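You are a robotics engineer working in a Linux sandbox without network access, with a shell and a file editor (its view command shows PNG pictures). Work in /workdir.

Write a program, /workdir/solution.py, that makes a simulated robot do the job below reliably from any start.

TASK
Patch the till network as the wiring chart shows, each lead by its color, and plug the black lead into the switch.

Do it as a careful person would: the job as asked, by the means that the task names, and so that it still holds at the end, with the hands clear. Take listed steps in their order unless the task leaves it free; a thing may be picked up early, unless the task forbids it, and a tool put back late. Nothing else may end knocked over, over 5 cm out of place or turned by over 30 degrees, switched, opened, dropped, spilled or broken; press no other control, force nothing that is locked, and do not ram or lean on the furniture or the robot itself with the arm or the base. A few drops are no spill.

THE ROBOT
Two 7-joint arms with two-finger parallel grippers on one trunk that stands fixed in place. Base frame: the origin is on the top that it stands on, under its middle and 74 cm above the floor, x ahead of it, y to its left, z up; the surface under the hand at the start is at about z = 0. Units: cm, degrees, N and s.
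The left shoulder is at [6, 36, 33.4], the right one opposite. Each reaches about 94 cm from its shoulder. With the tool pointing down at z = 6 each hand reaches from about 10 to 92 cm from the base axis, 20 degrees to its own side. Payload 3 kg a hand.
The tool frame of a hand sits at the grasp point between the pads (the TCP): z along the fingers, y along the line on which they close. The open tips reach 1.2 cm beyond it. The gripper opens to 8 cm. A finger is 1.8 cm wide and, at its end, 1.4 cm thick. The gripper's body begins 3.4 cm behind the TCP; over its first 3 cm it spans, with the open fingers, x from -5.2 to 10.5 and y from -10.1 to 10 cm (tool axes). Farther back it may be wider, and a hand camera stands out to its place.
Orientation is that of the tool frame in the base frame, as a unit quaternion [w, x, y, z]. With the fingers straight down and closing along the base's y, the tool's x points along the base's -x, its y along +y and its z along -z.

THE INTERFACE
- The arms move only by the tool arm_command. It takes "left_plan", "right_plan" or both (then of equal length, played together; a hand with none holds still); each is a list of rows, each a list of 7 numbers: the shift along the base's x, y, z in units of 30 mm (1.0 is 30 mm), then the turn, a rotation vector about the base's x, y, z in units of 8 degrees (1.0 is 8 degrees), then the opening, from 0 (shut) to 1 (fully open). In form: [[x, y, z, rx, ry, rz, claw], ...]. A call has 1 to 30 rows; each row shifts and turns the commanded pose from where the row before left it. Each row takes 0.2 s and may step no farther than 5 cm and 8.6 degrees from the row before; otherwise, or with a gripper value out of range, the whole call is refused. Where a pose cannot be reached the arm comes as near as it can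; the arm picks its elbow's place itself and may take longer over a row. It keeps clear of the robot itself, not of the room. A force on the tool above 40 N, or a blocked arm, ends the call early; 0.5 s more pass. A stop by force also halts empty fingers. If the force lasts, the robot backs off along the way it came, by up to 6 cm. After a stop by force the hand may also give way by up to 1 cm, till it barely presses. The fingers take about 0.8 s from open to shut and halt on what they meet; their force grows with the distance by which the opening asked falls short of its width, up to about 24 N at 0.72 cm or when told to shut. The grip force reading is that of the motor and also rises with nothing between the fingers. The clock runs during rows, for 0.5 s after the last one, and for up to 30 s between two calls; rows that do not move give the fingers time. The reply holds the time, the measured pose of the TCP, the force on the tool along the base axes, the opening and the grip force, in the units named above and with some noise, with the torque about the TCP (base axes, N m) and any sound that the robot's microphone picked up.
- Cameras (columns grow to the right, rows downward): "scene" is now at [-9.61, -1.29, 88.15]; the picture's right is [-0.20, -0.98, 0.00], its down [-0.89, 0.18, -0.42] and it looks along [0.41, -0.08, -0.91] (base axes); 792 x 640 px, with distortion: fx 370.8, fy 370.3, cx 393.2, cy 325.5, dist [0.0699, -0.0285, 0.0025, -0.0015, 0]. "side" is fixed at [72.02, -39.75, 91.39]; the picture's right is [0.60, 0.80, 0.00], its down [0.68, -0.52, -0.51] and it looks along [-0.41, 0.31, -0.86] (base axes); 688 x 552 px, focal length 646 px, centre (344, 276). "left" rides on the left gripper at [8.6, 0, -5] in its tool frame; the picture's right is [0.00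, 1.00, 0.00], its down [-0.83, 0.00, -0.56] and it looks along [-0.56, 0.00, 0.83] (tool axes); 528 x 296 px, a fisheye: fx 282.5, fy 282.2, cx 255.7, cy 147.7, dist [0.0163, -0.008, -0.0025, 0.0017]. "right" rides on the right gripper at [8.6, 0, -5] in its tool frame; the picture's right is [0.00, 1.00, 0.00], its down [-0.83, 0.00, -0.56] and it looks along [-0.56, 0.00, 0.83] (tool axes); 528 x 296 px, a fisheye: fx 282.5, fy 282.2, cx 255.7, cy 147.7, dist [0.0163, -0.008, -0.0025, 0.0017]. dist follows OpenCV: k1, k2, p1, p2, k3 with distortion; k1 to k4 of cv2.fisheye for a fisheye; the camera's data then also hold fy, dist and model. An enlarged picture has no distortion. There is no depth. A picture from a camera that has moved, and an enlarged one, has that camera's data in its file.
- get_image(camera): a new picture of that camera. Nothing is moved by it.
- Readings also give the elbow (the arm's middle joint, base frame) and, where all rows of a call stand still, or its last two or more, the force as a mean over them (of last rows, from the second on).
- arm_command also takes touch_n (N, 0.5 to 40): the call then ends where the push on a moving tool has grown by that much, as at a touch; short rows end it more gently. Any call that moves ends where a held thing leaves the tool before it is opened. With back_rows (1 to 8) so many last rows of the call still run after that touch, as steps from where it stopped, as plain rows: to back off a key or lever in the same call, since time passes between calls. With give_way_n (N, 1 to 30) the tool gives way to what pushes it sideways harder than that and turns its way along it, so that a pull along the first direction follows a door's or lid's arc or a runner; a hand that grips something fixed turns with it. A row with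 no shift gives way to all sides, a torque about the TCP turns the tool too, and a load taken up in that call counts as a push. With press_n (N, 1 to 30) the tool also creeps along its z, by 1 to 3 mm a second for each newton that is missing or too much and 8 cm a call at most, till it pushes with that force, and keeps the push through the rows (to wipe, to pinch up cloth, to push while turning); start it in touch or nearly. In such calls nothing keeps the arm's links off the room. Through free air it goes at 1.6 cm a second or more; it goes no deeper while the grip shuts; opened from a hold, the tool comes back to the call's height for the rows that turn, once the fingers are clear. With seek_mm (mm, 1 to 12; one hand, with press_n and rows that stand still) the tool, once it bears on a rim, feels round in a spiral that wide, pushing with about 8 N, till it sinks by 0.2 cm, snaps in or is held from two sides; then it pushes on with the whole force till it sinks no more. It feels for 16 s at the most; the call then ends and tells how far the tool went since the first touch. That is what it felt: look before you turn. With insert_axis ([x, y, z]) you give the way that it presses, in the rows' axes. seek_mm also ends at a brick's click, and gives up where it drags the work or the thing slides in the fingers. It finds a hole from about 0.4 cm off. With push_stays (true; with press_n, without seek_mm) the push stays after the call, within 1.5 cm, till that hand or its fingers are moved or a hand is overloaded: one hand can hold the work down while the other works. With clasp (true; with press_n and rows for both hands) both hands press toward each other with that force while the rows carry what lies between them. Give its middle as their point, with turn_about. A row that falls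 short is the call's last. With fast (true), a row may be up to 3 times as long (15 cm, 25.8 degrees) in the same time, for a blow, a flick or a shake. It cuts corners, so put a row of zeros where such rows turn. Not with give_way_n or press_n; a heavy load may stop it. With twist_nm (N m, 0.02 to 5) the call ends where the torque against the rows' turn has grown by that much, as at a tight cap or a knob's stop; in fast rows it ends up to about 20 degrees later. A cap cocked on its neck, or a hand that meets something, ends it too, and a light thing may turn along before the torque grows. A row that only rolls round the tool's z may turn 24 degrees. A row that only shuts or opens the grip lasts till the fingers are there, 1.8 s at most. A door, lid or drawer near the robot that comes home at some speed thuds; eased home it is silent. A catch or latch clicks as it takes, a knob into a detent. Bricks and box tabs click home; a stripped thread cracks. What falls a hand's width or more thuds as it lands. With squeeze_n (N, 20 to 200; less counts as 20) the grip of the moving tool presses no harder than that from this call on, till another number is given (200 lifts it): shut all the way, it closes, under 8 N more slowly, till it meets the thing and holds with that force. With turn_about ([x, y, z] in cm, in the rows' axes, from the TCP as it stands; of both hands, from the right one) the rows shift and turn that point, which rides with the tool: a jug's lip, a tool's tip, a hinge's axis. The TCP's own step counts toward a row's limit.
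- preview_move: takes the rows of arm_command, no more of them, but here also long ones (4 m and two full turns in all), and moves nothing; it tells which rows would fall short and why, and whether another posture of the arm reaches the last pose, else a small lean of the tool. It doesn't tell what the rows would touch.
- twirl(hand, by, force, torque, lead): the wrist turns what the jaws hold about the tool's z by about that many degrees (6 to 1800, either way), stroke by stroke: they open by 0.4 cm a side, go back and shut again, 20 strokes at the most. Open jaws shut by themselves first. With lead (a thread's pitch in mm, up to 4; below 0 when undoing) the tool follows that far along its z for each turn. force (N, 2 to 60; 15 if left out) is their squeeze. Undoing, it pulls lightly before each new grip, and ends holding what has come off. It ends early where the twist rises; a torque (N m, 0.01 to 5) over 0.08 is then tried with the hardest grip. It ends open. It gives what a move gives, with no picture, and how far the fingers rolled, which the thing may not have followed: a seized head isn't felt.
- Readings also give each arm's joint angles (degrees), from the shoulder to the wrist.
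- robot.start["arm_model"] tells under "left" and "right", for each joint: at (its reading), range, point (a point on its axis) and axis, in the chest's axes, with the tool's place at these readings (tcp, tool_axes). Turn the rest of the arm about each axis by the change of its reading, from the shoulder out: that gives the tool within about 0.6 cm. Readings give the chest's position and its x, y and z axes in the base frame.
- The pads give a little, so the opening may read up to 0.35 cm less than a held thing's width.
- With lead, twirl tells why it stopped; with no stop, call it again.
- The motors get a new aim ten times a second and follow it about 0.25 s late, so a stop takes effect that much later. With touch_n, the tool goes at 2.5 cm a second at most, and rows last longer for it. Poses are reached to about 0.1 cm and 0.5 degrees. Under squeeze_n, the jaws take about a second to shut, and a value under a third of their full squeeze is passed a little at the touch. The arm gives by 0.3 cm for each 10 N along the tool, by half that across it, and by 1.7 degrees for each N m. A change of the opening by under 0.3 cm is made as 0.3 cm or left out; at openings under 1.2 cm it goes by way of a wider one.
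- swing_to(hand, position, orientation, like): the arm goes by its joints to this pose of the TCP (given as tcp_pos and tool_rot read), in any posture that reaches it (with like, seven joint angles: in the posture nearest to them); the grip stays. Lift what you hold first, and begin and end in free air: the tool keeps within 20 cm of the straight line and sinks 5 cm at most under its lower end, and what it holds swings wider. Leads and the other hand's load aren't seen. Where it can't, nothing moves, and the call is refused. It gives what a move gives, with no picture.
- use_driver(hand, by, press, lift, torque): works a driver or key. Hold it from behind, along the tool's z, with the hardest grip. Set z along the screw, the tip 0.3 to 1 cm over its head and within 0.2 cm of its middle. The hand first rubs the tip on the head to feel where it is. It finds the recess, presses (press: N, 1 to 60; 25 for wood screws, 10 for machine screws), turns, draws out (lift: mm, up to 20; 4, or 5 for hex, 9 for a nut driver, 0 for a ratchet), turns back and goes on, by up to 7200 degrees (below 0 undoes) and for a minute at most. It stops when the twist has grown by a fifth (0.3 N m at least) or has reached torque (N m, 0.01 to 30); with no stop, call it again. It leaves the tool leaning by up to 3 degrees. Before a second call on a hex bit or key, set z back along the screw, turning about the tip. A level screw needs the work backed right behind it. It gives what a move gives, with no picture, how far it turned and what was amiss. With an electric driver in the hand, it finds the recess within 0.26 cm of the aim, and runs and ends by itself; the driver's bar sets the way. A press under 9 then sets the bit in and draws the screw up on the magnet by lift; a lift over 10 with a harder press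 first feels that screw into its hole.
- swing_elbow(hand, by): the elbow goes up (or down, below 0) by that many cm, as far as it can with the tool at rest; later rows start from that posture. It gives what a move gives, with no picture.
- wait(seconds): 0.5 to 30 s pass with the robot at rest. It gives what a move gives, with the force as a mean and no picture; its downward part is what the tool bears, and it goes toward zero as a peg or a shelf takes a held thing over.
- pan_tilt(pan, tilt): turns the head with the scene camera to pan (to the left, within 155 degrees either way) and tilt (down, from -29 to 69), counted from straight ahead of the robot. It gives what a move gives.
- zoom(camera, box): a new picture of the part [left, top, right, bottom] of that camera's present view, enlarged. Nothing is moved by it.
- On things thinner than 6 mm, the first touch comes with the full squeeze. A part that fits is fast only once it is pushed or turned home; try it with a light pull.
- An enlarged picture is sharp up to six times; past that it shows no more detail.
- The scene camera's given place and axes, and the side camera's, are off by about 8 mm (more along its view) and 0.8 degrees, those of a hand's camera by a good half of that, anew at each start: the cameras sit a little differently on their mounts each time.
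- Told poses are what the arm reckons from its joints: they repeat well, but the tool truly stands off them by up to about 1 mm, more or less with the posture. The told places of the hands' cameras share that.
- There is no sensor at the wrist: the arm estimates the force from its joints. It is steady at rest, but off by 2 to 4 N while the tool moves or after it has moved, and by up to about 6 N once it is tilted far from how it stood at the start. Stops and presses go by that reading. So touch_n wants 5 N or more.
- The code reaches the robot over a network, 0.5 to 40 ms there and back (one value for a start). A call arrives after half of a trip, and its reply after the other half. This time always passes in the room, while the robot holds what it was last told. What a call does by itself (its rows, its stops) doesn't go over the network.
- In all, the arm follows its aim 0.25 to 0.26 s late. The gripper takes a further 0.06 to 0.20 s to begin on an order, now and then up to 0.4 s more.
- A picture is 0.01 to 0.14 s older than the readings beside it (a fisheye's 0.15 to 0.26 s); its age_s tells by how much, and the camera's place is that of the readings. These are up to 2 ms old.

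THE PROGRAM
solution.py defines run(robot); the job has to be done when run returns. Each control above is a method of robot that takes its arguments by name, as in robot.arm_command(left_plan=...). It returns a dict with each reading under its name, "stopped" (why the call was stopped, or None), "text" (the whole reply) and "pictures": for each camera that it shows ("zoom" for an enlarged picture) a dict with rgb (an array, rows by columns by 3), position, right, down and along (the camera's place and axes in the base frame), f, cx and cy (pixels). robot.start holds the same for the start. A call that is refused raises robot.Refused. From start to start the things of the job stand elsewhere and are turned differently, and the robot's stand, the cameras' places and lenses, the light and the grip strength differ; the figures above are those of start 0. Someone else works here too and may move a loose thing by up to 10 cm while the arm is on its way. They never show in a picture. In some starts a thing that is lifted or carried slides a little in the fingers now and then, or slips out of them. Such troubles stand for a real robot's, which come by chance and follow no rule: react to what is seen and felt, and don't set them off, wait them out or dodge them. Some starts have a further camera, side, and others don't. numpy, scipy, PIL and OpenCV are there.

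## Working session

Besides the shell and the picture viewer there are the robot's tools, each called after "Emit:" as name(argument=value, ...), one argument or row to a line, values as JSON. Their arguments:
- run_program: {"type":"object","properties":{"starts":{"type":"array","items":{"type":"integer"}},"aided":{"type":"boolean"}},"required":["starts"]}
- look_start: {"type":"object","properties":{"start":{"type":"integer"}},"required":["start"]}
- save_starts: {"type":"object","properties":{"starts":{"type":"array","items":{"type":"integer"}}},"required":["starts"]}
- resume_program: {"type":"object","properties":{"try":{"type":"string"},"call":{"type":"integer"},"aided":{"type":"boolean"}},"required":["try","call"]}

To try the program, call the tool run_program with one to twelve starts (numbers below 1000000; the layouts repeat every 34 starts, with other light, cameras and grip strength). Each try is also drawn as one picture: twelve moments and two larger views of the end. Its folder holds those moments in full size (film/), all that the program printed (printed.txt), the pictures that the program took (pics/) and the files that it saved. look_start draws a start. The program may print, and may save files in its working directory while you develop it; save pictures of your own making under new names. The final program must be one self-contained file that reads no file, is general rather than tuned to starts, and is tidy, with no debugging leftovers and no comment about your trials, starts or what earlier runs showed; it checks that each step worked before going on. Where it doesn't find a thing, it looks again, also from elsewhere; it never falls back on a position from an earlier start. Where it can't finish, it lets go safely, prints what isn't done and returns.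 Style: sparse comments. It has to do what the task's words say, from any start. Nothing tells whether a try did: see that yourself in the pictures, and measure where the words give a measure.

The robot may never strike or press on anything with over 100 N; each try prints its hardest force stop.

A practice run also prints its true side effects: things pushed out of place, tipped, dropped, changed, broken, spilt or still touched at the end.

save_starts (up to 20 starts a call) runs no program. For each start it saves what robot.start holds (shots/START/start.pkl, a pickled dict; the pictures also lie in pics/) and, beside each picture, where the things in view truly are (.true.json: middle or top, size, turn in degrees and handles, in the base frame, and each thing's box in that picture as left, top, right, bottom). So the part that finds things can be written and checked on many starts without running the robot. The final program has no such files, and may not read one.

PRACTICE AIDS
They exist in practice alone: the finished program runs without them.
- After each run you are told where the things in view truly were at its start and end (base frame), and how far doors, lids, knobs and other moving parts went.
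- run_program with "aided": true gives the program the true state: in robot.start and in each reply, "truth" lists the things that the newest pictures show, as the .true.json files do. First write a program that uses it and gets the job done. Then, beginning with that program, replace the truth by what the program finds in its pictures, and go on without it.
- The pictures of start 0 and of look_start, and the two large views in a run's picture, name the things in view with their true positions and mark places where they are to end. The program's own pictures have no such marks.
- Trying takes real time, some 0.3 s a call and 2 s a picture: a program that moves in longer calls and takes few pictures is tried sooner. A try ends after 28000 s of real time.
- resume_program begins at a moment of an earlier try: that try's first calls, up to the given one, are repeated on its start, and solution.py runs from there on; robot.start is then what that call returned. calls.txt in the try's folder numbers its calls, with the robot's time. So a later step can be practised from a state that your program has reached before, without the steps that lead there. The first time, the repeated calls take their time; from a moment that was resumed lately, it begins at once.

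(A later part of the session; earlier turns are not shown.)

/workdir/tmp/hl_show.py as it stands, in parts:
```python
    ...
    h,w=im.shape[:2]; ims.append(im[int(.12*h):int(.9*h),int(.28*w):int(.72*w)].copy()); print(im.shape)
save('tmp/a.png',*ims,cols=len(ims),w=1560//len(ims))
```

Emit:
run_program(
  starts=[1055,1056,1057,1058,1059,1060,1061,1062,1063,1064,1065,1066],
  aided=false,
)

```text
start 1055: the program ran to its end; ended at 486 s after 271 calls; force stops 0; side effects: none; picture: runs/044_start1055/film.png
truly, at the start (base frame, cm): yellow patch lead middle [25.6, 8.4, 0.3]; yellow plug middle [24.4, 32.3, 0.7], turned 3.0 degrees; yellow plug middle [26.7, -15.5, 0.7], turned -177.0 degrees; green patch lead middle [22.2, -3.6, 0.3]; green plug middle [20.2, 20.2, 0.7], turned 4.0 degrees; green plug middle [24.0, -27.4, 0.7], turned -176.0 degrees; red patch lead middle [32.1, 8.9, 0.3]; red plug middle [31.2, 32.8, 0.7], turned 2.0 degrees; red plug middle [32.9, -14.9, 0.7], turned -178.0 degrees; black power lead middle [30.9, -32.9, 0.6]; black plug middle [36.4, -27.2, 0.7], turned -71.0 degrees; wiring chart middle [60.3, -0.5, 13.3], turned -90.0 degrees; faucet lever middle [38.6, -45.2, 0.8], turned 0.0 degrees; chrome spout nut middle [43.6, -53.0, 0.6], turned -90.0 degrees; red valve cartridge middle [35.8, -53.0, 2.7], turned -70.0 degrees; chrome valve cover middle [43.6, -60.5, 1.6], turned -90.0 degrees
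truly, at the end (base frame, cm): yellow patch lead middle [29.4, 5.7, 2.0]; yellow plug middle [38.9, 22.1, 3.4], turned -89.0 degrees; yellow plug middle [38.8, -10.7, 3.4], turned -92.0 degrees; green patch lead middle [26.7, 7.2, 1.8]; green plug middle [38.9, 17.7, 3.4], turned -89.0 degrees; green plug middle [38.9, -2.3, 3.4], turned -90.0 degrees; red patch lead middle [28.2, -1.0, 1.5]; red plug middle [38.9, 13.3, 3.4], turned -89.0 degrees; red plug middle [38.9, -14.9, 3.4], turned -91.0 degrees; black power lead middle [31.1, -26.9, 1.3]; black plug middle [38.7, -20.7, 3.4], turned -90.0 degrees; chrome valve cover middle [43.6, -60.5, 1.6], turned -90.0 degrees; bonnet nut middle [35.8, -60.5, 0.8], turned -90.0 degrees; red valve cartridge middle [35.8, -53.0, 2.7], turned -70.0 degrees; rubber valve seat middle [28.0, -60.5, 0.8], turned -90.0 degrees; white bearing ring middle [26.0, -67.5, 0.4], turned -90.0 degrees
truly, parts that move: line laser power switch turns from 0 (shut) to 50 (open) degrees: -0 at the start, -0 to -0 on the way, -0 at the end
All leads are plugged in as the chart shows.

start 1056: the program ran to its end; ended at 620 s after 343 calls; force stops 0; side effects: none; picture: runs/044_start1056/film.png
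truly, at the start (base frame, cm): yellow patch lead middle [25.9, 3.6, 0.3]; yellow plug middle [27.5, 27.4, 0.7], turned -4.0 degrees; yellow plug middle [24.2, -20.3, 0.7], turned 176.0 degrees; green patch lead middle [19.9, -3.1, 0.3]; green plug middle [16.8, 20.6, 0.7], turned 7.0 degrees; green plug middle [22.9, -26.8, 0.7], turned -173.0 degrees; red patch lead middle [36.1, -6.2, 0.3]; red plug middle [33.5, 17.6, 0.7], turned 6.0 degrees; red plug middle [38.6, -29.9, 0.7], turned -174.0 degrees; black power lead middle [29.6, -40.9, 0.6]; black plug middle [30.9, -36.9, 0.7], turned -76.0 degrees; wiring chart middle [61.5, -7.6, 13.3], turned -91.0 degrees; faucet lever middle [38.6, -50.2, 0.8], turned 0.0 degrees; red valve cartridge middle [35.8, -58.0, 2.7], turned -70.0 degrees; chrome spout nut middle [43.6, -58.0, 0.6], turned -90.0 degrees; chrome valve cover middle [43.6, -65.5, 1.6], turned -90.0 degrees
truly, at the end (base frame, cm): yellow patch lead middle [29.4, 0.7, 2.1]; yellow plug middle [38.9, 17.1, 3.4], turned -89.0 degrees; yellow plug middle [38.9, -15.7, 3.4], turned -92.0 degrees; green patch lead middle [26.7, 2.2, 1.8]; green plug middle [38.9, 12.7, 3.4], turned -89.0 degrees; green plug middle [38.9, -7.3, 3.4], turned -90.0 degrees; red patch lead middle [28.2, -6.1, 1.6]; red plug middle [38.9, 8.3, 3.4], turned -89.0 degrees; red plug middle [38.9, -19.9, 3.4], turned -91.0 degrees; black power lead middle [31.1, -31.8, 1.5]; black plug middle [38.7, -25.7, 3.4], turned -90.0 degrees; red valve cartridge middle [35.8, -58.0, 2.7], turned -70.0 degrees; chrome valve cover middle [43.6, -65.5, 1.6], turned -90.0 degrees; bonnet nut middle [35.8, -65.5, 0.8], turned -90.0 degrees; rubber valve seat middle [28.0, -65.5, 0.8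], turned -90.0 degrees; blue index button middle [28.0, -58.0, 0.6], turned -90.0 degrees
truly, parts that move: line laser power switch turns from 0 (shut) to 50 (open) degrees: -0 at the start, -0 to -0 on the way, -0 at the end
the left arm did not arrive (stopped in row 4 (left hand): the held thing left the tool; the commanded pose is now the measured one); looking again
All leads are plugged in as the chart shows.

start 1057: the program ran to its end; ended at 615 s after 334 calls; force stops 0; side effects: none; picture: runs/044_start1057/film.png
truly, at the start (base frame, cm): yellow patch lead middle [35.1, 15.2, 0.3]; yellow plug middle [33.4, 39.0, 0.7], turned 2.0 degrees; yellow plug middle [36.8, -8.6, 0.7], turned -176.0 degrees; green patch lead middle [21.5, 1.0, 0.3]; green plug middle [18.1, 24.6, 0.7], turned 8.0 degrees; green plug middle [24.7, -22.7, 0.7], turned -172.0 degrees; red patch lead middle [32.9, 6.8, 0.3]; red plug middle [35.5, 30.6, 0.7], turned -9.0 degrees; red plug middle [30.6, -17.0, 0.7], turned 175.0 degrees; black power lead middle [29.5, -28.1, 0.6]; black plug middle [32.6, -22.0, 0.7], turned -75.0 degrees; wiring chart middle [61.4, 2.0, 13.3], turned -90.0 degrees; faucet lever middle [38.6, -40.2, 0.8], turned 0.0 degrees; line laser power switch middle [98.4, -31.0, 44.4], turned to -0.0 degrees (shut 0.0, open 50.0); chrome spout nut middle [43.6, -48.0, 0.6], turned -90.0 degrees; red valve cartridge middle [35.8, -48.0, 2.7], turned -70.0 degrees
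truly, at the end (base frame, cm): yellow patch lead middle [29.5, 10.6, 1.6]; yellow plug middle [38.9, 27.1, 3.4], turned -88.0 degrees; yellow plug middle [38.9, -5.7, 3.4], turned -92.0 degrees; green patch lead middle [26.7, 12.2, 1.8]; green plug middle [38.9, 22.7, 3.4], turned -89.0 degrees; green plug middle [38.9, 2.7, 3.4], turned -90.0 degrees; red patch lead middle [29.5, 2.2, 2.1]; red plug middle [38.9, 18.3, 3.4], turned -90.0 degrees; red plug middle [38.9, -9.9, 3.4], turned -91.0 degrees; black power lead middle [31.1, -22.1, 1.5]; black plug middle [38.7, -15.7, 3.4], turned -90.0 degrees; chrome valve cover middle [43.6, -55.5, 1.6], turned -90.0 degrees; bonnet nut middle [35.8, -55.5, 0.8], turned -90.0 degrees; swing spout middle [24.5, -77.8, 3.5], turned 0.0 degrees; rubber valve seat middle [28.0, -55.5, 0.8], turned -90.0 degrees; white bearing ring middle [26.0, -62.5, 0.4], turned -90.0 degrees
truly, parts that move: line laser power switch turns from 0 (shut) to 50 (open) degrees: -0 at the start, -0 to -0 on the way, -0 at the end
the fingers did not get down to the red lead; looking again
All leads are plugged in as the chart shows.

start 1058: the program ran to its end; ended at 753 s after 381 calls; force stops 0; side effects: none; picture: runs/044_start1058/film.png
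truly, at the start (base frame, cm): yellow patch lead middle [29.5, 22.8, 0.3]; yellow plug middle [28.5, 46.6, 0.7], turned 2.0 degrees; yellow plug middle [30.5, -1.1, 0.7], turned -178.0 degrees; green patch lead middle [9.2, -1.0, 0.3]; green plug middle [4.9, 22.5, 0.7], turned 10.0 degrees; green plug middle [13.3, -24.5, 0.7], turned -170.0 degrees; red patch lead middle [23.1, 6.2, 0.3]; red plug middle [23.6, 30.1, 0.7], turned -1.0 degrees; red plug middle [22.5, -17.7, 0.7], turned 179.0 degrees; black power lead middle [25.0, -25.8, 0.6]; black plug middle [27.1, -21.7, 0.7], turned -71.0 degrees; wiring chart middle [56.3, 10.6, 13.3], turned -90.0 degrees; faucet lever middle [33.6, -35.2, 0.8], turned 0.0 degrees; chrome spout nut middle [38.6, -43.0, 0.6], turned -90.0 degrees; line laser power switch middle [93.4, -26.0, 44.4], turned to -0.0 degrees (shut 0.0, open 50.0); red valve cartridge middle [30.8, -43.0, 2.7], turned -70.0 degrees
truly, at the end (base frame, cm): yellow patch lead middle [24.6, 15.6, 1.6]; yellow plug middle [33.9, 32.1, 3.4], turned -89.0 degrees; yellow plug middle [33.9, -0.7, 3.4], turned -91.0 degrees; green patch lead middle [21.7, 17.2, 1.7]; green plug middle [33.9, 27.7, 3.4], turned -89.0 degrees; green plug middle [33.9, 7.7, 3.4], turned -90.0 degrees; red patch lead middle [23.8, 8.0, 1.6]; red plug middle [33.9, 23.3, 3.4], turned -90.0 degrees; red plug middle [33.9, -4.9, 3.4], turned -91.0 degrees; black power lead middle [26.0, -16.5, 1.5]; black plug middle [33.7, -10.7, 3.4], turned -89.0 degrees; faucet leaflet middle [55.4, -73.0, 13.3], turned -90.0 degrees; chrome valve cover middle [38.6, -50.5, 1.6], turned -90.0 degrees; swing spout middle [19.5, -72.8, 3.5], turned 0.0 degrees; bonnet nut middle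 [30.8, -50.5, 0.8], turned -90.0 degrees; white bearing ring middle [21.0, -57.5, 0.4], turned -90.0 degrees
truly, parts that move: line laser power switch turns from 0 (shut) to 50 (open) degrees: -0 at the start, -0 to -0 on the way, -0 at the end; line laser pendulum lock turns from 0 (shut) to 50 (open) degrees: -0 at the start, -0 to -0 on the way, -0 at the end
the yellow lead cannot be taken that way; looking again
All leads are plugged in as the chart shows.

start 1059: the program ran to its end; ended at 565 s after 306 calls; force stops 0; side effects: none; picture: runs/044_start1059/film.png
truly, at the start (base frame, cm): yellow patch lead middle [35.3, 16.3, 0.3]; yellow plug middle [36.7, 40.1, 0.7], turned -2.0 degrees; yellow plug middle [33.2, -7.6, 0.7], turned 175.0 degrees; green patch lead middle [19.2, -6.1, 0.3]; green plug middle [18.5, 17.8, 0.7], turned 2.0 degrees; green plug middle [19.8, -30.0, 0.7], turned -178.0 degrees; red patch lead middle [32.6, 9.7, 0.3]; red plug middle [34.7, 33.5, 0.7], turned -6.0 degrees; red plug middle [30.6, -14.2, 0.7], turned 174.0 degrees; black power lead middle [29.6, -30.6, 0.6]; black plug middle [30.6, -25.1, 0.7], turned -64.0 degrees; wiring chart middle [62.1, 5.6, 13.3], turned -89.0 degrees; line laser power switch middle [98.4, -31.0, 44.4], turned to -0.0 degrees (shut 0.0, open 50.0); faucet lever middle [38.6, -40.2, 0.8], turned 0.0 degrees; chrome spout nut middle [43.6, -48.0, 0.6], turned -90.0 degrees; line laser middle [112.5, -35.0, -10.5], turned -90.0 degrees
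truly, at the end (base frame, cm): yellow patch lead middle [29.7, 10.7, 1.7]; yellow plug middle [38.9, 27.1, 3.4], turned -89.0 degrees; yellow plug middle [38.9, -5.7, 3.4], turned -90.0 degrees; green patch lead middle [26.7, 12.3, 1.6]; green plug middle [38.9, 22.7, 3.4], turned -90.0 degrees; green plug middle [38.9, 2.7, 3.4], turned -90.0 degrees; red patch lead middle [28.2, 4.0, 1.6]; red plug middle [38.9, 18.3, 3.4], turned -90.0 degrees; red plug middle [38.9, -9.9, 3.4], turned -90.0 degrees; black power lead middle [31.1, -21.7, 1.5]; black plug middle [38.7, -15.7, 3.4], turned -90.0 degrees; chrome valve cover middle [43.6, -55.5, 1.6], turned -90.0 degrees; bonnet nut middle [35.8, -55.5, 0.8], turned -90.0 degrees; swing spout middle [24.5, -77.8, 3.5], turned 0.0 degrees; rubber valve seat middle [28.0, -55.5, 0.8], turned -90.0 degrees; white bearing ring middle [26.0, -62.5, 0.4], turned -90.0 degrees
truly, parts that move: line laser power switch turns from 0 (shut) to 50 (open) degrees: -0 at the start, -0 to -0 on the way, -0 at the end; line laser pendulum lock turns from 0 (shut) to 50 (open) degrees: -0 at the start, -0 to -0 on the way, -0 at the end
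All leads are plugged in as the chart shows.

start 1060: the program ran to its end; ended at 477 s after 267 calls; force stops 0; side effects: none; picture: runs/044_start1060/film.png
truly, at the start (base frame, cm): yellow patch lead middle [31.6, 16.0, 0.5]; yellow plug middle [26.7, 39.4, 0.7], turned 10.0 degrees; yellow plug middle [34.1, -7.7, 0.7], turned 180.0 degrees; green patch lead middle [21.6, 6.2, 0.3]; green plug middle [24.0, 30.0, 0.7], turned -6.0 degrees; green plug middle [19.1, -17.5, 0.7], turned 174.0 degrees; red patch lead middle [32.4, 11.0, 0.3]; red plug middle [32.6, 34.2, 0.7], turned 14.0 degrees; red plug middle [27.6, -12.2, 0.7], turned 170.0 degrees; black power lead middle [31.0, -27.5, 0.6]; black plug middle [36.8, -21.7, 0.7], turned -72.0 degrees; wiring chart middle [60.9, 0.2, 13.3], turned -88.0 degrees; faucet lever middle [38.6, -40.2, 0.8], turned 0.0 degrees; chrome spout nut middle [43.6, -48.0, 0.6], turned -90.0 degrees
truly, at the end (base frame, cm): yellow patch lead middle [29.5, 10.4, 1.7]; yellow plug middle [38.8, 27.0, 3.4], turned -88.0 degrees; yellow plug middle [38.9, -5.7, 3.4], turned -90.0 degrees; green patch lead middle [26.7, 12.1, 1.7]; green plug middle [38.9, 22.7, 3.4], turned -90.0 degrees; green plug middle [38.9, 2.7, 3.4], turned -90.0 degrees; red patch lead middle [28.2, 4.0, 1.6]; red plug middle [38.9, 18.3, 3.4], turned -89.0 degrees; red plug middle [38.9, -9.9, 3.4], turned -90.0 degrees; black power lead middle [31.1, -22.0, 1.4]; black plug middle [38.7, -15.7, 3.4], turned -90.0 degrees; chrome valve cover middle [43.6, -55.5, 1.6], turned -90.0 degrees; bonnet nut middle [35.8, -55.5, 0.8], turned -90.0 degrees; swing spout middle [24.5, -77.8, 3.5], turned 0.0 degrees;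 rubber valve seat middle [28.0, -55.5, 0.8], turned -90.0 degrees; white bearing ring middle [26.0, -62.5, 0.4], turned -90.0 degrees
truly, parts that move: line laser power switch turns from 0 (shut) to 50 (open) degrees: -0 at the start, -0 to -0 on the way, -0 at the end
All leads are plugged in as the chart shows.

start 1061: the program ran to its end; ended at 793 s after 419 calls; force stops 0; side effects: none; picture: runs/044_start1061/film.png
truly, at the start (base frame, cm): yellow patch lead middle [32.3, -29.1, 0.3]; yellow plug middle [17.5, -10.4, 0.7], turned 38.0 degrees; yellow plug middle [47.2, -47.9, 0.7], turned -141.0 degrees; green patch lead middle [24.1, -23.3, 0.4]; green plug middle [7.0, -6.6, 0.7], turned 44.0 degrees; green plug middle [42.1, -39.0, 0.7], turned -125.0 degrees; red patch lead middle [30.4, -11.0, 0.3]; red plug middle [11.8, 4.0, 0.7], turned 51.0 degrees; red plug middle [49.0, -26.0, 0.7], turned -129.0 degrees; black power lead middle [54.0, -40.0, 0.6]; black plug middle [52.6, -32.1, 0.7], turned -30.0 degrees; wiring chart middle [56.3, 3.0, 13.3], turned -43.0 degrees; blue index button middle [67.9, -56.5, 0.6], turned -45.0 degrees; faucet lever middle [69.9, -43.5, 0.8], turned 45.0 degrees
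truly, at the end (base frame, cm): yellow patch lead middle [27.4, -14.2, 1.9]; yellow plug middle [22.5, 4.2, 3.4], turned -43.0 degrees; yellow plug middle [45.6, -19.0, 3.4], turned -47.0 degrees; green patch lead middle [25.9, -15.5, 1.7]; green plug middle [25.6, 1.1, 3.4], turned -45.0 degrees; green plug middle [39.7, -13.0, 3.4], turned -44.0 degrees; red patch lead middle [31.2, -19.6, 1.5]; red plug middle [28.7, -2.0, 3.4], turned -44.0 degrees; red plug middle [48.6, -21.9, 3.4], turned -46.0 degrees; black power lead middle [51.7, -35.9, 1.4]; black plug middle [52.6, -26.1, 3.4], turned -45.0 degrees
the yellow lead cannot be taken that way; looking again
the left arm cannot get there; looking again
All leads are plugged in as the chart shows.

start 1062: the program ran to its end; ended at 704 s after 374 calls; force stops 0; side effects: none; picture: runs/044_start1062/film.png
truly, at the start (base frame, cm): yellow patch lead middle [18.7, 30.4, 0.3]; yellow plug middle [19.1, 54.3, 0.7], turned -1.0 degrees; yellow plug middle [18.2, 6.5, 0.7], turned 179.0 degrees; green patch lead middle [21.1, 36.9, 0.3]; green plug middle [20.3, 60.8, 0.7], turned 2.0 degrees; green plug middle [21.7, 13.0, 0.7], turned -178.0 degrees; red patch lead middle [35.1, 44.1, 0.3]; red plug middle [32.9, 67.9, 0.7], turned 5.0 degrees; red plug middle [37.4, 20.3, 0.7], turned -175.0 degrees; black power lead middle [30.8, -0.4, 0.6]; black plug middle [34.7, 3.8, 0.7], turned -71.0 degrees; wiring chart middle [61.6, 30.8, 13.3], turned -89.0 degrees; faucet lever middle [38.6, -10.2, 0.8], turned 0.0 degrees; chrome spout nut middle [43.6, -18.0, 0.6], turned -90.0 degrees; red valve cartridge middle [35.8, -18.0, 2.7], turned -70.0 degrees; chrome valve cover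 middle [43.6, -25.5, 1.6], turned -90.0 degrees
truly, at the end (base frame, cm): yellow patch lead middle [29.1, 41.1, 2.4]; yellow plug middle [38.9, 57.1, 3.4], turned -88.0 degrees; yellow plug middle [38.9, 24.3, 3.4], turned -90.0 degrees; green patch lead middle [26.8, 42.3, 1.5]; green plug middle [38.9, 52.7, 3.4], turned -90.0 degrees; green plug middle [38.9, 32.7, 3.4], turned -90.0 degrees; red patch lead middle [28.1, 34.0, 1.6]; red plug middle [38.9, 48.3, 3.4], turned -88.0 degrees; red plug middle [38.8, 20.1, 3.4], turned -91.0 degrees; black power lead middle [31.1, 8.5, 1.4]; black plug middle [38.7, 14.3, 3.4], turned -90.0 degrees; blue valve cartridge middle [35.8, -70.5, 2.7], turned -120.0 degrees; chrome valve cover middle [43.6, -78.0, 1.6], turned -90.0 degrees; swing spout middle [24.5, -47.8, 3.5], turned 0.0 degrees; faucet leaflet middle [60.4, -48.0, 13.3], turned -90.0 degrees; faucet lever middle [38.6, -85.8, 0.8], turned 0.0 degrees
truly, parts that move: line laser power switch turns from 0 (shut) to 50 (open) degrees: -0 at the start, -0 to -0 on the way, -0 at the end
All leads are plugged in as the chart shows.

start 1063: the program ran to its end; ended at 613 s after 335 calls; force stops 0; side effects: none; picture: runs/044_start1063/film.png
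truly, at the start (base frame, cm): yellow patch lead middle [28.3, 5.2, 0.3]; yellow plug middle [32.6, 28.5, 0.7], turned -5.0 degrees; yellow plug middle [22.5, -18.0, 0.7], turned 170.0 degrees; green patch lead middle [30.9, -6.8, 0.5]; green plug middle [27.7, 16.7, 0.8], turned 13.0 degrees; green plug middle [32.2, -30.6, 0.7], turned -176.0 degrees; red patch lead middle [29.8, 14.4, 0.4]; red plug middle [30.5, 38.3, 0.7], turned -1.0 degrees; red plug middle [27.1, -9.3, 0.7], turned 170.0 degrees; black power lead middle [25.8, -29.4, 0.6]; black plug middle [30.4, -25.0, 0.8], turned -72.0 degrees; wiring chart middle [55.6, -5.5, 13.3], turned -89.0 degrees; line laser power switch middle [93.4, -31.0, 44.4], turned to -0.0 degrees (shut 0.0, open 50.0); chrome spout nut middle [38.6, -48.0, 0.6], turned -90.0 degrees; faucet lever middle [33.6, -40.2, 0.8], turned 0.0 degrees; line laser middle [107.5, -35.0, -10.5], turned -90.0 degrees
truly, at the end (base frame, cm): yellow patch lead middle [24.5, 10.4, 2.0]; yellow plug middle [33.9, 27.1, 3.4], turned -88.0 degrees; yellow plug middle [33.9, -5.7, 3.4], turned -92.0 degrees; green patch lead middle [22.8, 10.6, 1.5]; green plug middle [33.9, 22.7, 3.4], turned -90.0 degrees; green plug middle [33.9, 2.7, 3.4], turned -89.0 degrees; red patch lead middle [23.9, 3.1, 2.1]; red plug middle [33.9, 18.3, 3.4], turned -90.0 degrees; red plug middle [33.9, -9.9, 3.4], turned -90.0 degrees; black power lead middle [26.0, -21.3, 1.4]; black plug middle [33.7, -15.7, 3.4], turned -90.0 degrees; chrome valve cover middle [38.6, -55.5, 1.6], turned -90.0 degrees; bonnet nut middle [30.8, -55.5, 0.8], turned -90.0 degrees; faucet leaflet middle [55.4, -78.0, 13.3], turned -90.0 degrees; red valve cartridge middle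 [30.8, -48.0, 2.7], turned -70.0 degrees; rubber valve seat middle [23.0, -55.5, 0.8], turned -90.0 degrees
truly, parts that move: line laser power switch turns from 0 (shut) to 50 (open) degrees: -0 at the start, -0 to -0 on the way, -0 at the end; line laser pendulum lock turns from 0 (shut) to 50 (open) degrees: -0 at the start, -0 to -0 on the way, -0 at the end
All leads are plugged in as the chart shows.

start 1064: the program ran to its end; ended at 610 s after 327 calls; force stops 0; side effects: none; picture: runs/044_start1064/film.png
truly, at the start (base frame, cm): yellow patch lead middle [22.5, 1.0, 0.4]; yellow plug middle [28.6, 24.1, 0.7], turned -20.0 degrees; yellow plug middle [17.9, -22.5, 0.7], turned 169.0 degrees; green patch lead middle [25.1, -6.1, 0.3]; green plug middle [29.5, 17.4, 0.7], turned -14.0 degrees; green plug middle [21.1, -29.6, 0.7], turned 171.0 degrees; red patch lead middle [29.6, 6.5, 0.3]; red plug middle [24.1, 29.7, 0.7], turned 11.0 degrees; red plug middle [35.2, -16.8, 0.7], turned -167.0 degrees; black power lead middle [31.0, -29.5, 0.6]; black plug middle [35.8, -25.3, 0.7], turned -73.0 degrees; wiring chart middle [60.6, 4.7, 13.3], turned -91.0 degrees; chrome spout nut middle [43.6, -48.0, 0.6], turned -90.0 degrees; line laser power switch middle [98.4, -31.0, 44.4], turned to -0.0 degrees (shut 0.0, open 50.0); faucet lever middle [38.6, -40.2, 0.8], turned 0.0 degrees; chrome valve cover middle [43.6, -55.5, 1.6], turned -90.0 degrees
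truly, at the end (base frame, cm): yellow patch lead middle [29.4, 10.5, 2.0]; yellow plug middle [38.9, 27.1, 3.4], turned -88.0 degrees; yellow plug middle [38.9, -5.7, 3.4], turned -92.0 degrees; green patch lead middle [28.4, 9.4, 2.1]; green plug middle [38.9, 22.7, 3.4], turned -90.0 degrees; green plug middle [38.9, 2.7, 3.4], turned -89.0 degrees; red patch lead middle [28.1, 4.3, 1.6]; red plug middle [38.9, 18.3, 3.4], turned -88.0 degrees; red plug middle [38.9, -9.9, 3.4], turned -92.0 degrees; black power lead middle [31.1, -21.5, 1.4]; black plug middle [38.7, -15.7, 3.4], turned -90.0 degrees; chrome valve cover middle [43.6, -55.5, 1.6], turned -90.0 degrees; bonnet nut middle [35.8, -55.5, 0.8], turned -90.0 degrees; swing spout middle [24.5, -77.8, 3.5], turned 0.0 degrees; rubber valve seat middle [28.0, -55.5, 0.8], turned -90.0 degrees; white bearing ring middle [26.0, -62.5, 0.4], turned -90.0 degrees
truly, parts that move: line laser power switch turns from 0 (shut) to 50 (open) degrees: -0 at the start, -0 to -0 on the way, -0 at the end
All leads are plugged in as the chart shows.

start 1065: the program ran to its end; ended at 565 s after 311 calls; force stops 0; side effects: none; picture: runs/044_start1065/film.png
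truly, at the start (base frame, cm): yellow patch lead middle [25.6, 8.4, 0.3]; yellow plug middle [25.6, 32.3, 0.7], turned 0.0 degrees; yellow plug middle [25.6, -15.5, 0.7], turned 180.0 degrees; green patch lead middle [20.0, -5.1, 0.3]; green plug middle [22.4, 18.7, 0.7], turned -6.0 degrees; green plug middle [17.5, -28.9, 0.7], turned 174.0 degrees; red patch lead middle [38.0, 4.2, 0.3]; red plug middle [37.3, 28.0, 0.7], turned 2.0 degrees; red plug middle [38.7, -19.7, 0.7], turned -178.0 degrees; black power lead middle [29.8, -30.7, 0.6]; black plug middle [31.7, -26.0, 0.7], turned -68.0 degrees; wiring chart middle [61.7, 0.5, 13.3], turned -89.0 degrees; faucet lever middle [38.6, -40.2, 0.8], turned 0.0 degrees; chrome spout nut middle [43.6, -48.0, 0.6], turned -90.0 degrees; red valve cartridge middle [35.8, -48.0, 2.7], turned -70.0 degrees; chrome valve cover middle [43.6, -55.5, 1.6], turned -90.0 degrees
truly, at the end (base frame, cm): yellow patch lead middle [29.4, 10.7, 2.1]; yellow plug middle [38.9, 27.1, 3.4], turned -89.0 degrees; yellow plug middle [38.9, -5.7, 3.4], turned -92.0 degrees; green patch lead middle [26.7, 12.2, 1.8]; green plug middle [38.9, 22.7, 3.4], turned -89.0 degrees; green plug middle [38.9, 2.7, 3.4], turned -90.0 degrees; red patch lead middle [28.2, 4.0, 1.6]; red plug middle [38.9, 18.3, 3.4], turned -90.0 degrees; red plug middle [38.9, -9.9, 3.4], turned -90.0 degrees; black power lead middle [31.1, -21.5, 1.5]; black plug middle [38.7, -15.7, 3.4], turned -90.0 degrees; chrome valve cover middle [43.6, -55.5, 1.6], turned -90.0 degrees; bonnet nut middle [35.8, -55.5, 0.8], turned -90.0 degrees; swing spout middle [24.5, -77.8, 3.5], turned 0.0 degrees; rubber valve seat middle [28.0, -55.5, 0.8], turned -90.0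 degrees; white bearing ring middle [26.0, -62.5, 0.4], turned -90.0 degrees
truly, parts that move: line laser power switch turns from 0 (shut) to 50 (open) degrees: -0 at the start, -0 to -0 on the way, -0 at the end
All leads are plugged in as the chart shows.

start 1066: the program ran to its end; ended at 530 s after 286 calls; force stops 0; side effects: none; picture: runs/044_start1066/film.png
truly, at the start (base frame, cm): yellow patch lead middle [36.6, 15.1, 0.3]; yellow plug middle [35.6, 38.9, 0.7], turned 2.0 degrees; yellow plug middle [37.5, -8.8, 0.7], turned -178.0 degrees; green patch lead middle [19.0, 1.2, 0.3]; green plug middle [15.6, 24.8, 0.7], turned 8.0 degrees; green plug middle [22.4, -22.5, 0.7], turned -172.0 degrees; red patch lead middle [28.4, 11.3, 0.3]; red plug middle [25.3, 35.0, 0.7], turned 7.0 degrees; red plug middle [31.4, -12.4, 0.7], turned -173.0 degrees; black power lead middle [30.6, -28.0, 0.6]; black plug middle [35.4, -22.2, 0.7], turned -75.0 degrees; wiring chart middle [61.3, -0.6, 13.3], turned -88.0 degrees; chrome spout nut middle [43.6, -48.0, 0.6], turned -90.0 degrees; faucet lever middle [38.6, -40.2, 0.8], turned 0.0 degrees; chrome valve cover middle [43.6, -55.5, 1.6], turned -90.0 degrees; red valve cartridge middle [35.8, -48.0, 2.7], turned -70.0 degrees
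truly, at the end (base frame, cm): yellow patch lead middle [29.6, 10.6, 1.9]; yellow plug middle [38.9, 27.1, 3.4], turned -89.0 degrees; yellow plug middle [38.9, -5.7, 3.4], turned -91.0 degrees; green patch lead middle [26.7, 12.2, 1.8]; green plug middle [38.9, 22.7, 3.4], turned -89.0 degrees; green plug middle [38.9, 2.7, 3.4], turned -89.0 degrees; red patch lead middle [28.1, 4.0, 1.7]; red plug middle [38.9, 18.3, 3.4], turned -90.0 degrees; red plug middle [38.9, -9.9, 3.4], turned -91.0 degrees; black power lead middle [31.2, -22.2, 1.4]; black plug middle [38.7, -15.7, 3.4], turned -89.0 degrees; chrome valve cover middle [43.6, -55.5, 1.6], turned -90.0 degrees; bonnet nut middle [35.8, -55.5, 0.8], turned -90.0 degrees; swing spout middle [24.5, -77.8, 3.5], turned 0.0 degrees; rubber valve seat middle [28.0, -55.5, 0.8], turned -90.0 degrees; white bearing ring middle [26.0, -62.5, 0.4], turned -90.0 degrees
truly, parts that move: line laser power switch turns from 0 (shut) to 50 (open) degrees: -0 at the start, -0 to -0 on the way, -0 at the end
All leads are plugged in as the chart shows.
```

View /workdir/runs/044_start1056/film.png

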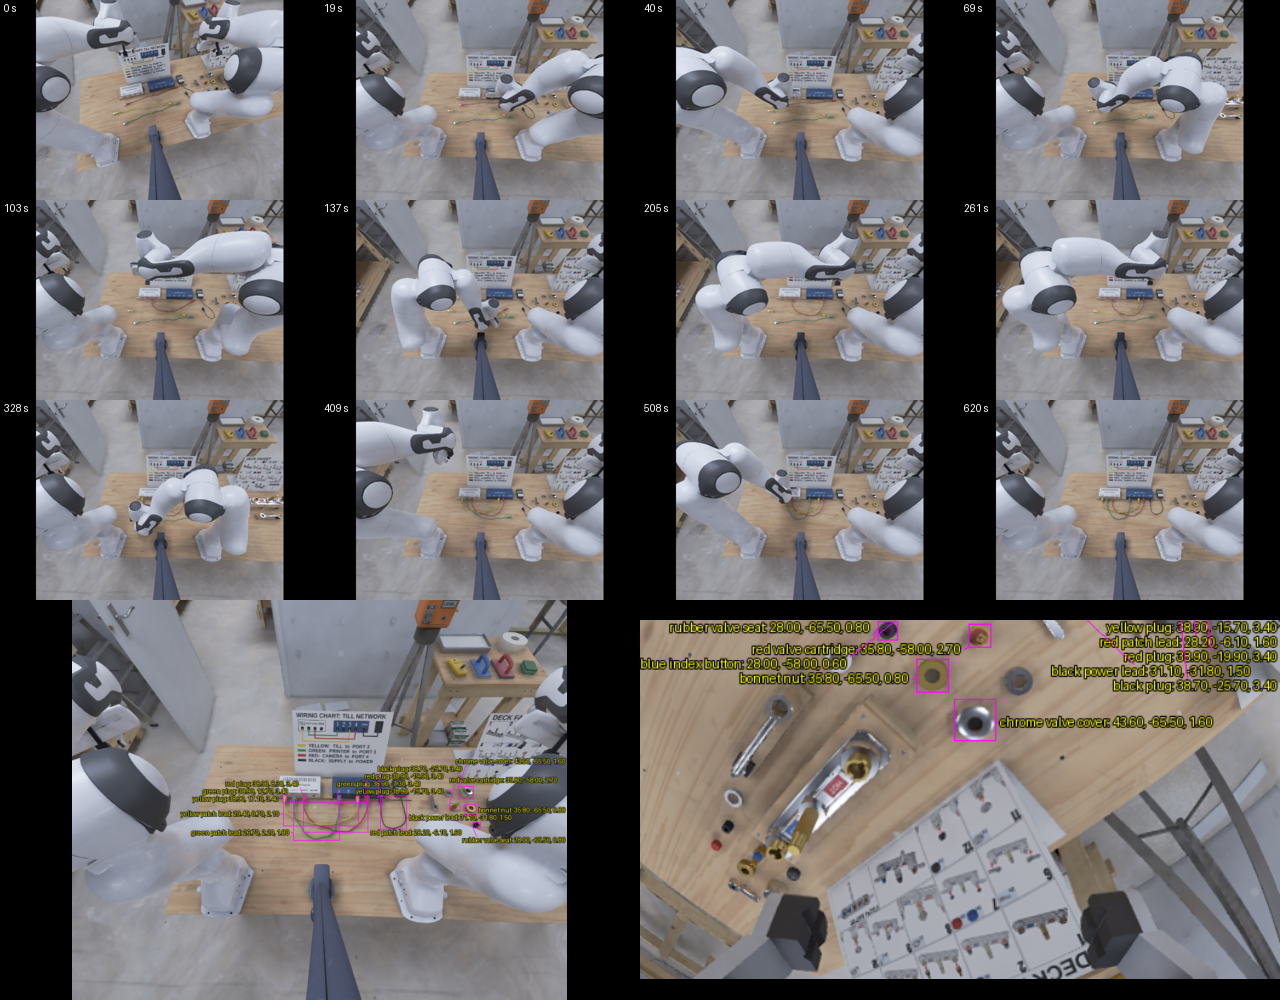

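```bash
cd /workdir && md5sum solution.py runs/044_start1056/solution.py && ls runs/044_start1056 runs/044_start1056/film && ls runs/044_start1056/pics | tail -5 && grep -n -iE "left the tool|thud|heard" runs/044_start10*/calls.txt | cut -c1-200 | head -20; head -5 runs/044_start1056/calls.txt
```

```text
a4bfe9c3719db1efa8a3ff2696ea42c8  solution.py
a4bfe9c3719db1efa8a3ff2696ea42c8  runs/044_start1056/solution.py
runs/044_start1056:
calls.txt
film
film.png
pics
printed.txt
solution.py

runs/044_start1056/film:
00_0s.png
01_19s.png
02_40s.png
03_69s.png
04_103s.png
05_137s.png
06_205s.png
07_261s.png
08_328s.png
09_409s.png
10_508s.png
11_620s.png
377_zoom.png
380_zoom.json
380_zoom.png
383_zoom.json
383_zoom.png
1 0.8 s arm_command
2 1.9 s arm_command
3 4.8 s swing_to
4 6.2 s swing_to
5 7.4 s pan_tilt
```

```bash
cd /workdir && python3 - <<'E'
import glob,json,os,cv2,numpy as np
tiles=[]
for s in range(1055,1067):
    d=f'runs/044_start{s}'
    z=sorted(glob.glob(d+'/pics/*_zoom.png'),key=lambda f:int(os.path.basename(f).split('_')[0]))
    chart=cv2.imread(z[1])
    last=cv2.imread(sorted(glob.glob(d+'/film/*.png'))[-1])
    h,w=last.shape[:2]
    b=last.astype(int); m=((b[...,0]-b[...,2])>35)&(b[...,0]<170); m[:int(h*.38)]=0; m[int(h*.62):]=0
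    n,l,st,c=cv2.connectedComponentsWithStats(m.astype(np.uint8))
    cx,cy=c[1+st[1:,4].argmax()].astype(int)
    crop=last[max(cy-45,0):cy+95,max(cx-135,0):cx+95]
    t=np.hstack([cv2.resize(chart,(330,250),interpolation=cv2.INTER_AREA),cv2.resize(crop,(410,250),interpolation=cv2.INTER_CUBIC)])
    cv2.putText(t,str(s),(335,22),0,0.7,(255,255,255),2)
    tiles.append(t)
cv2.imwrite('tmp/a.png',np.vstack([np.hstack(tiles[i:i+2]) for i in range(0,12,2)]))
E
```

```text
(no output)
```

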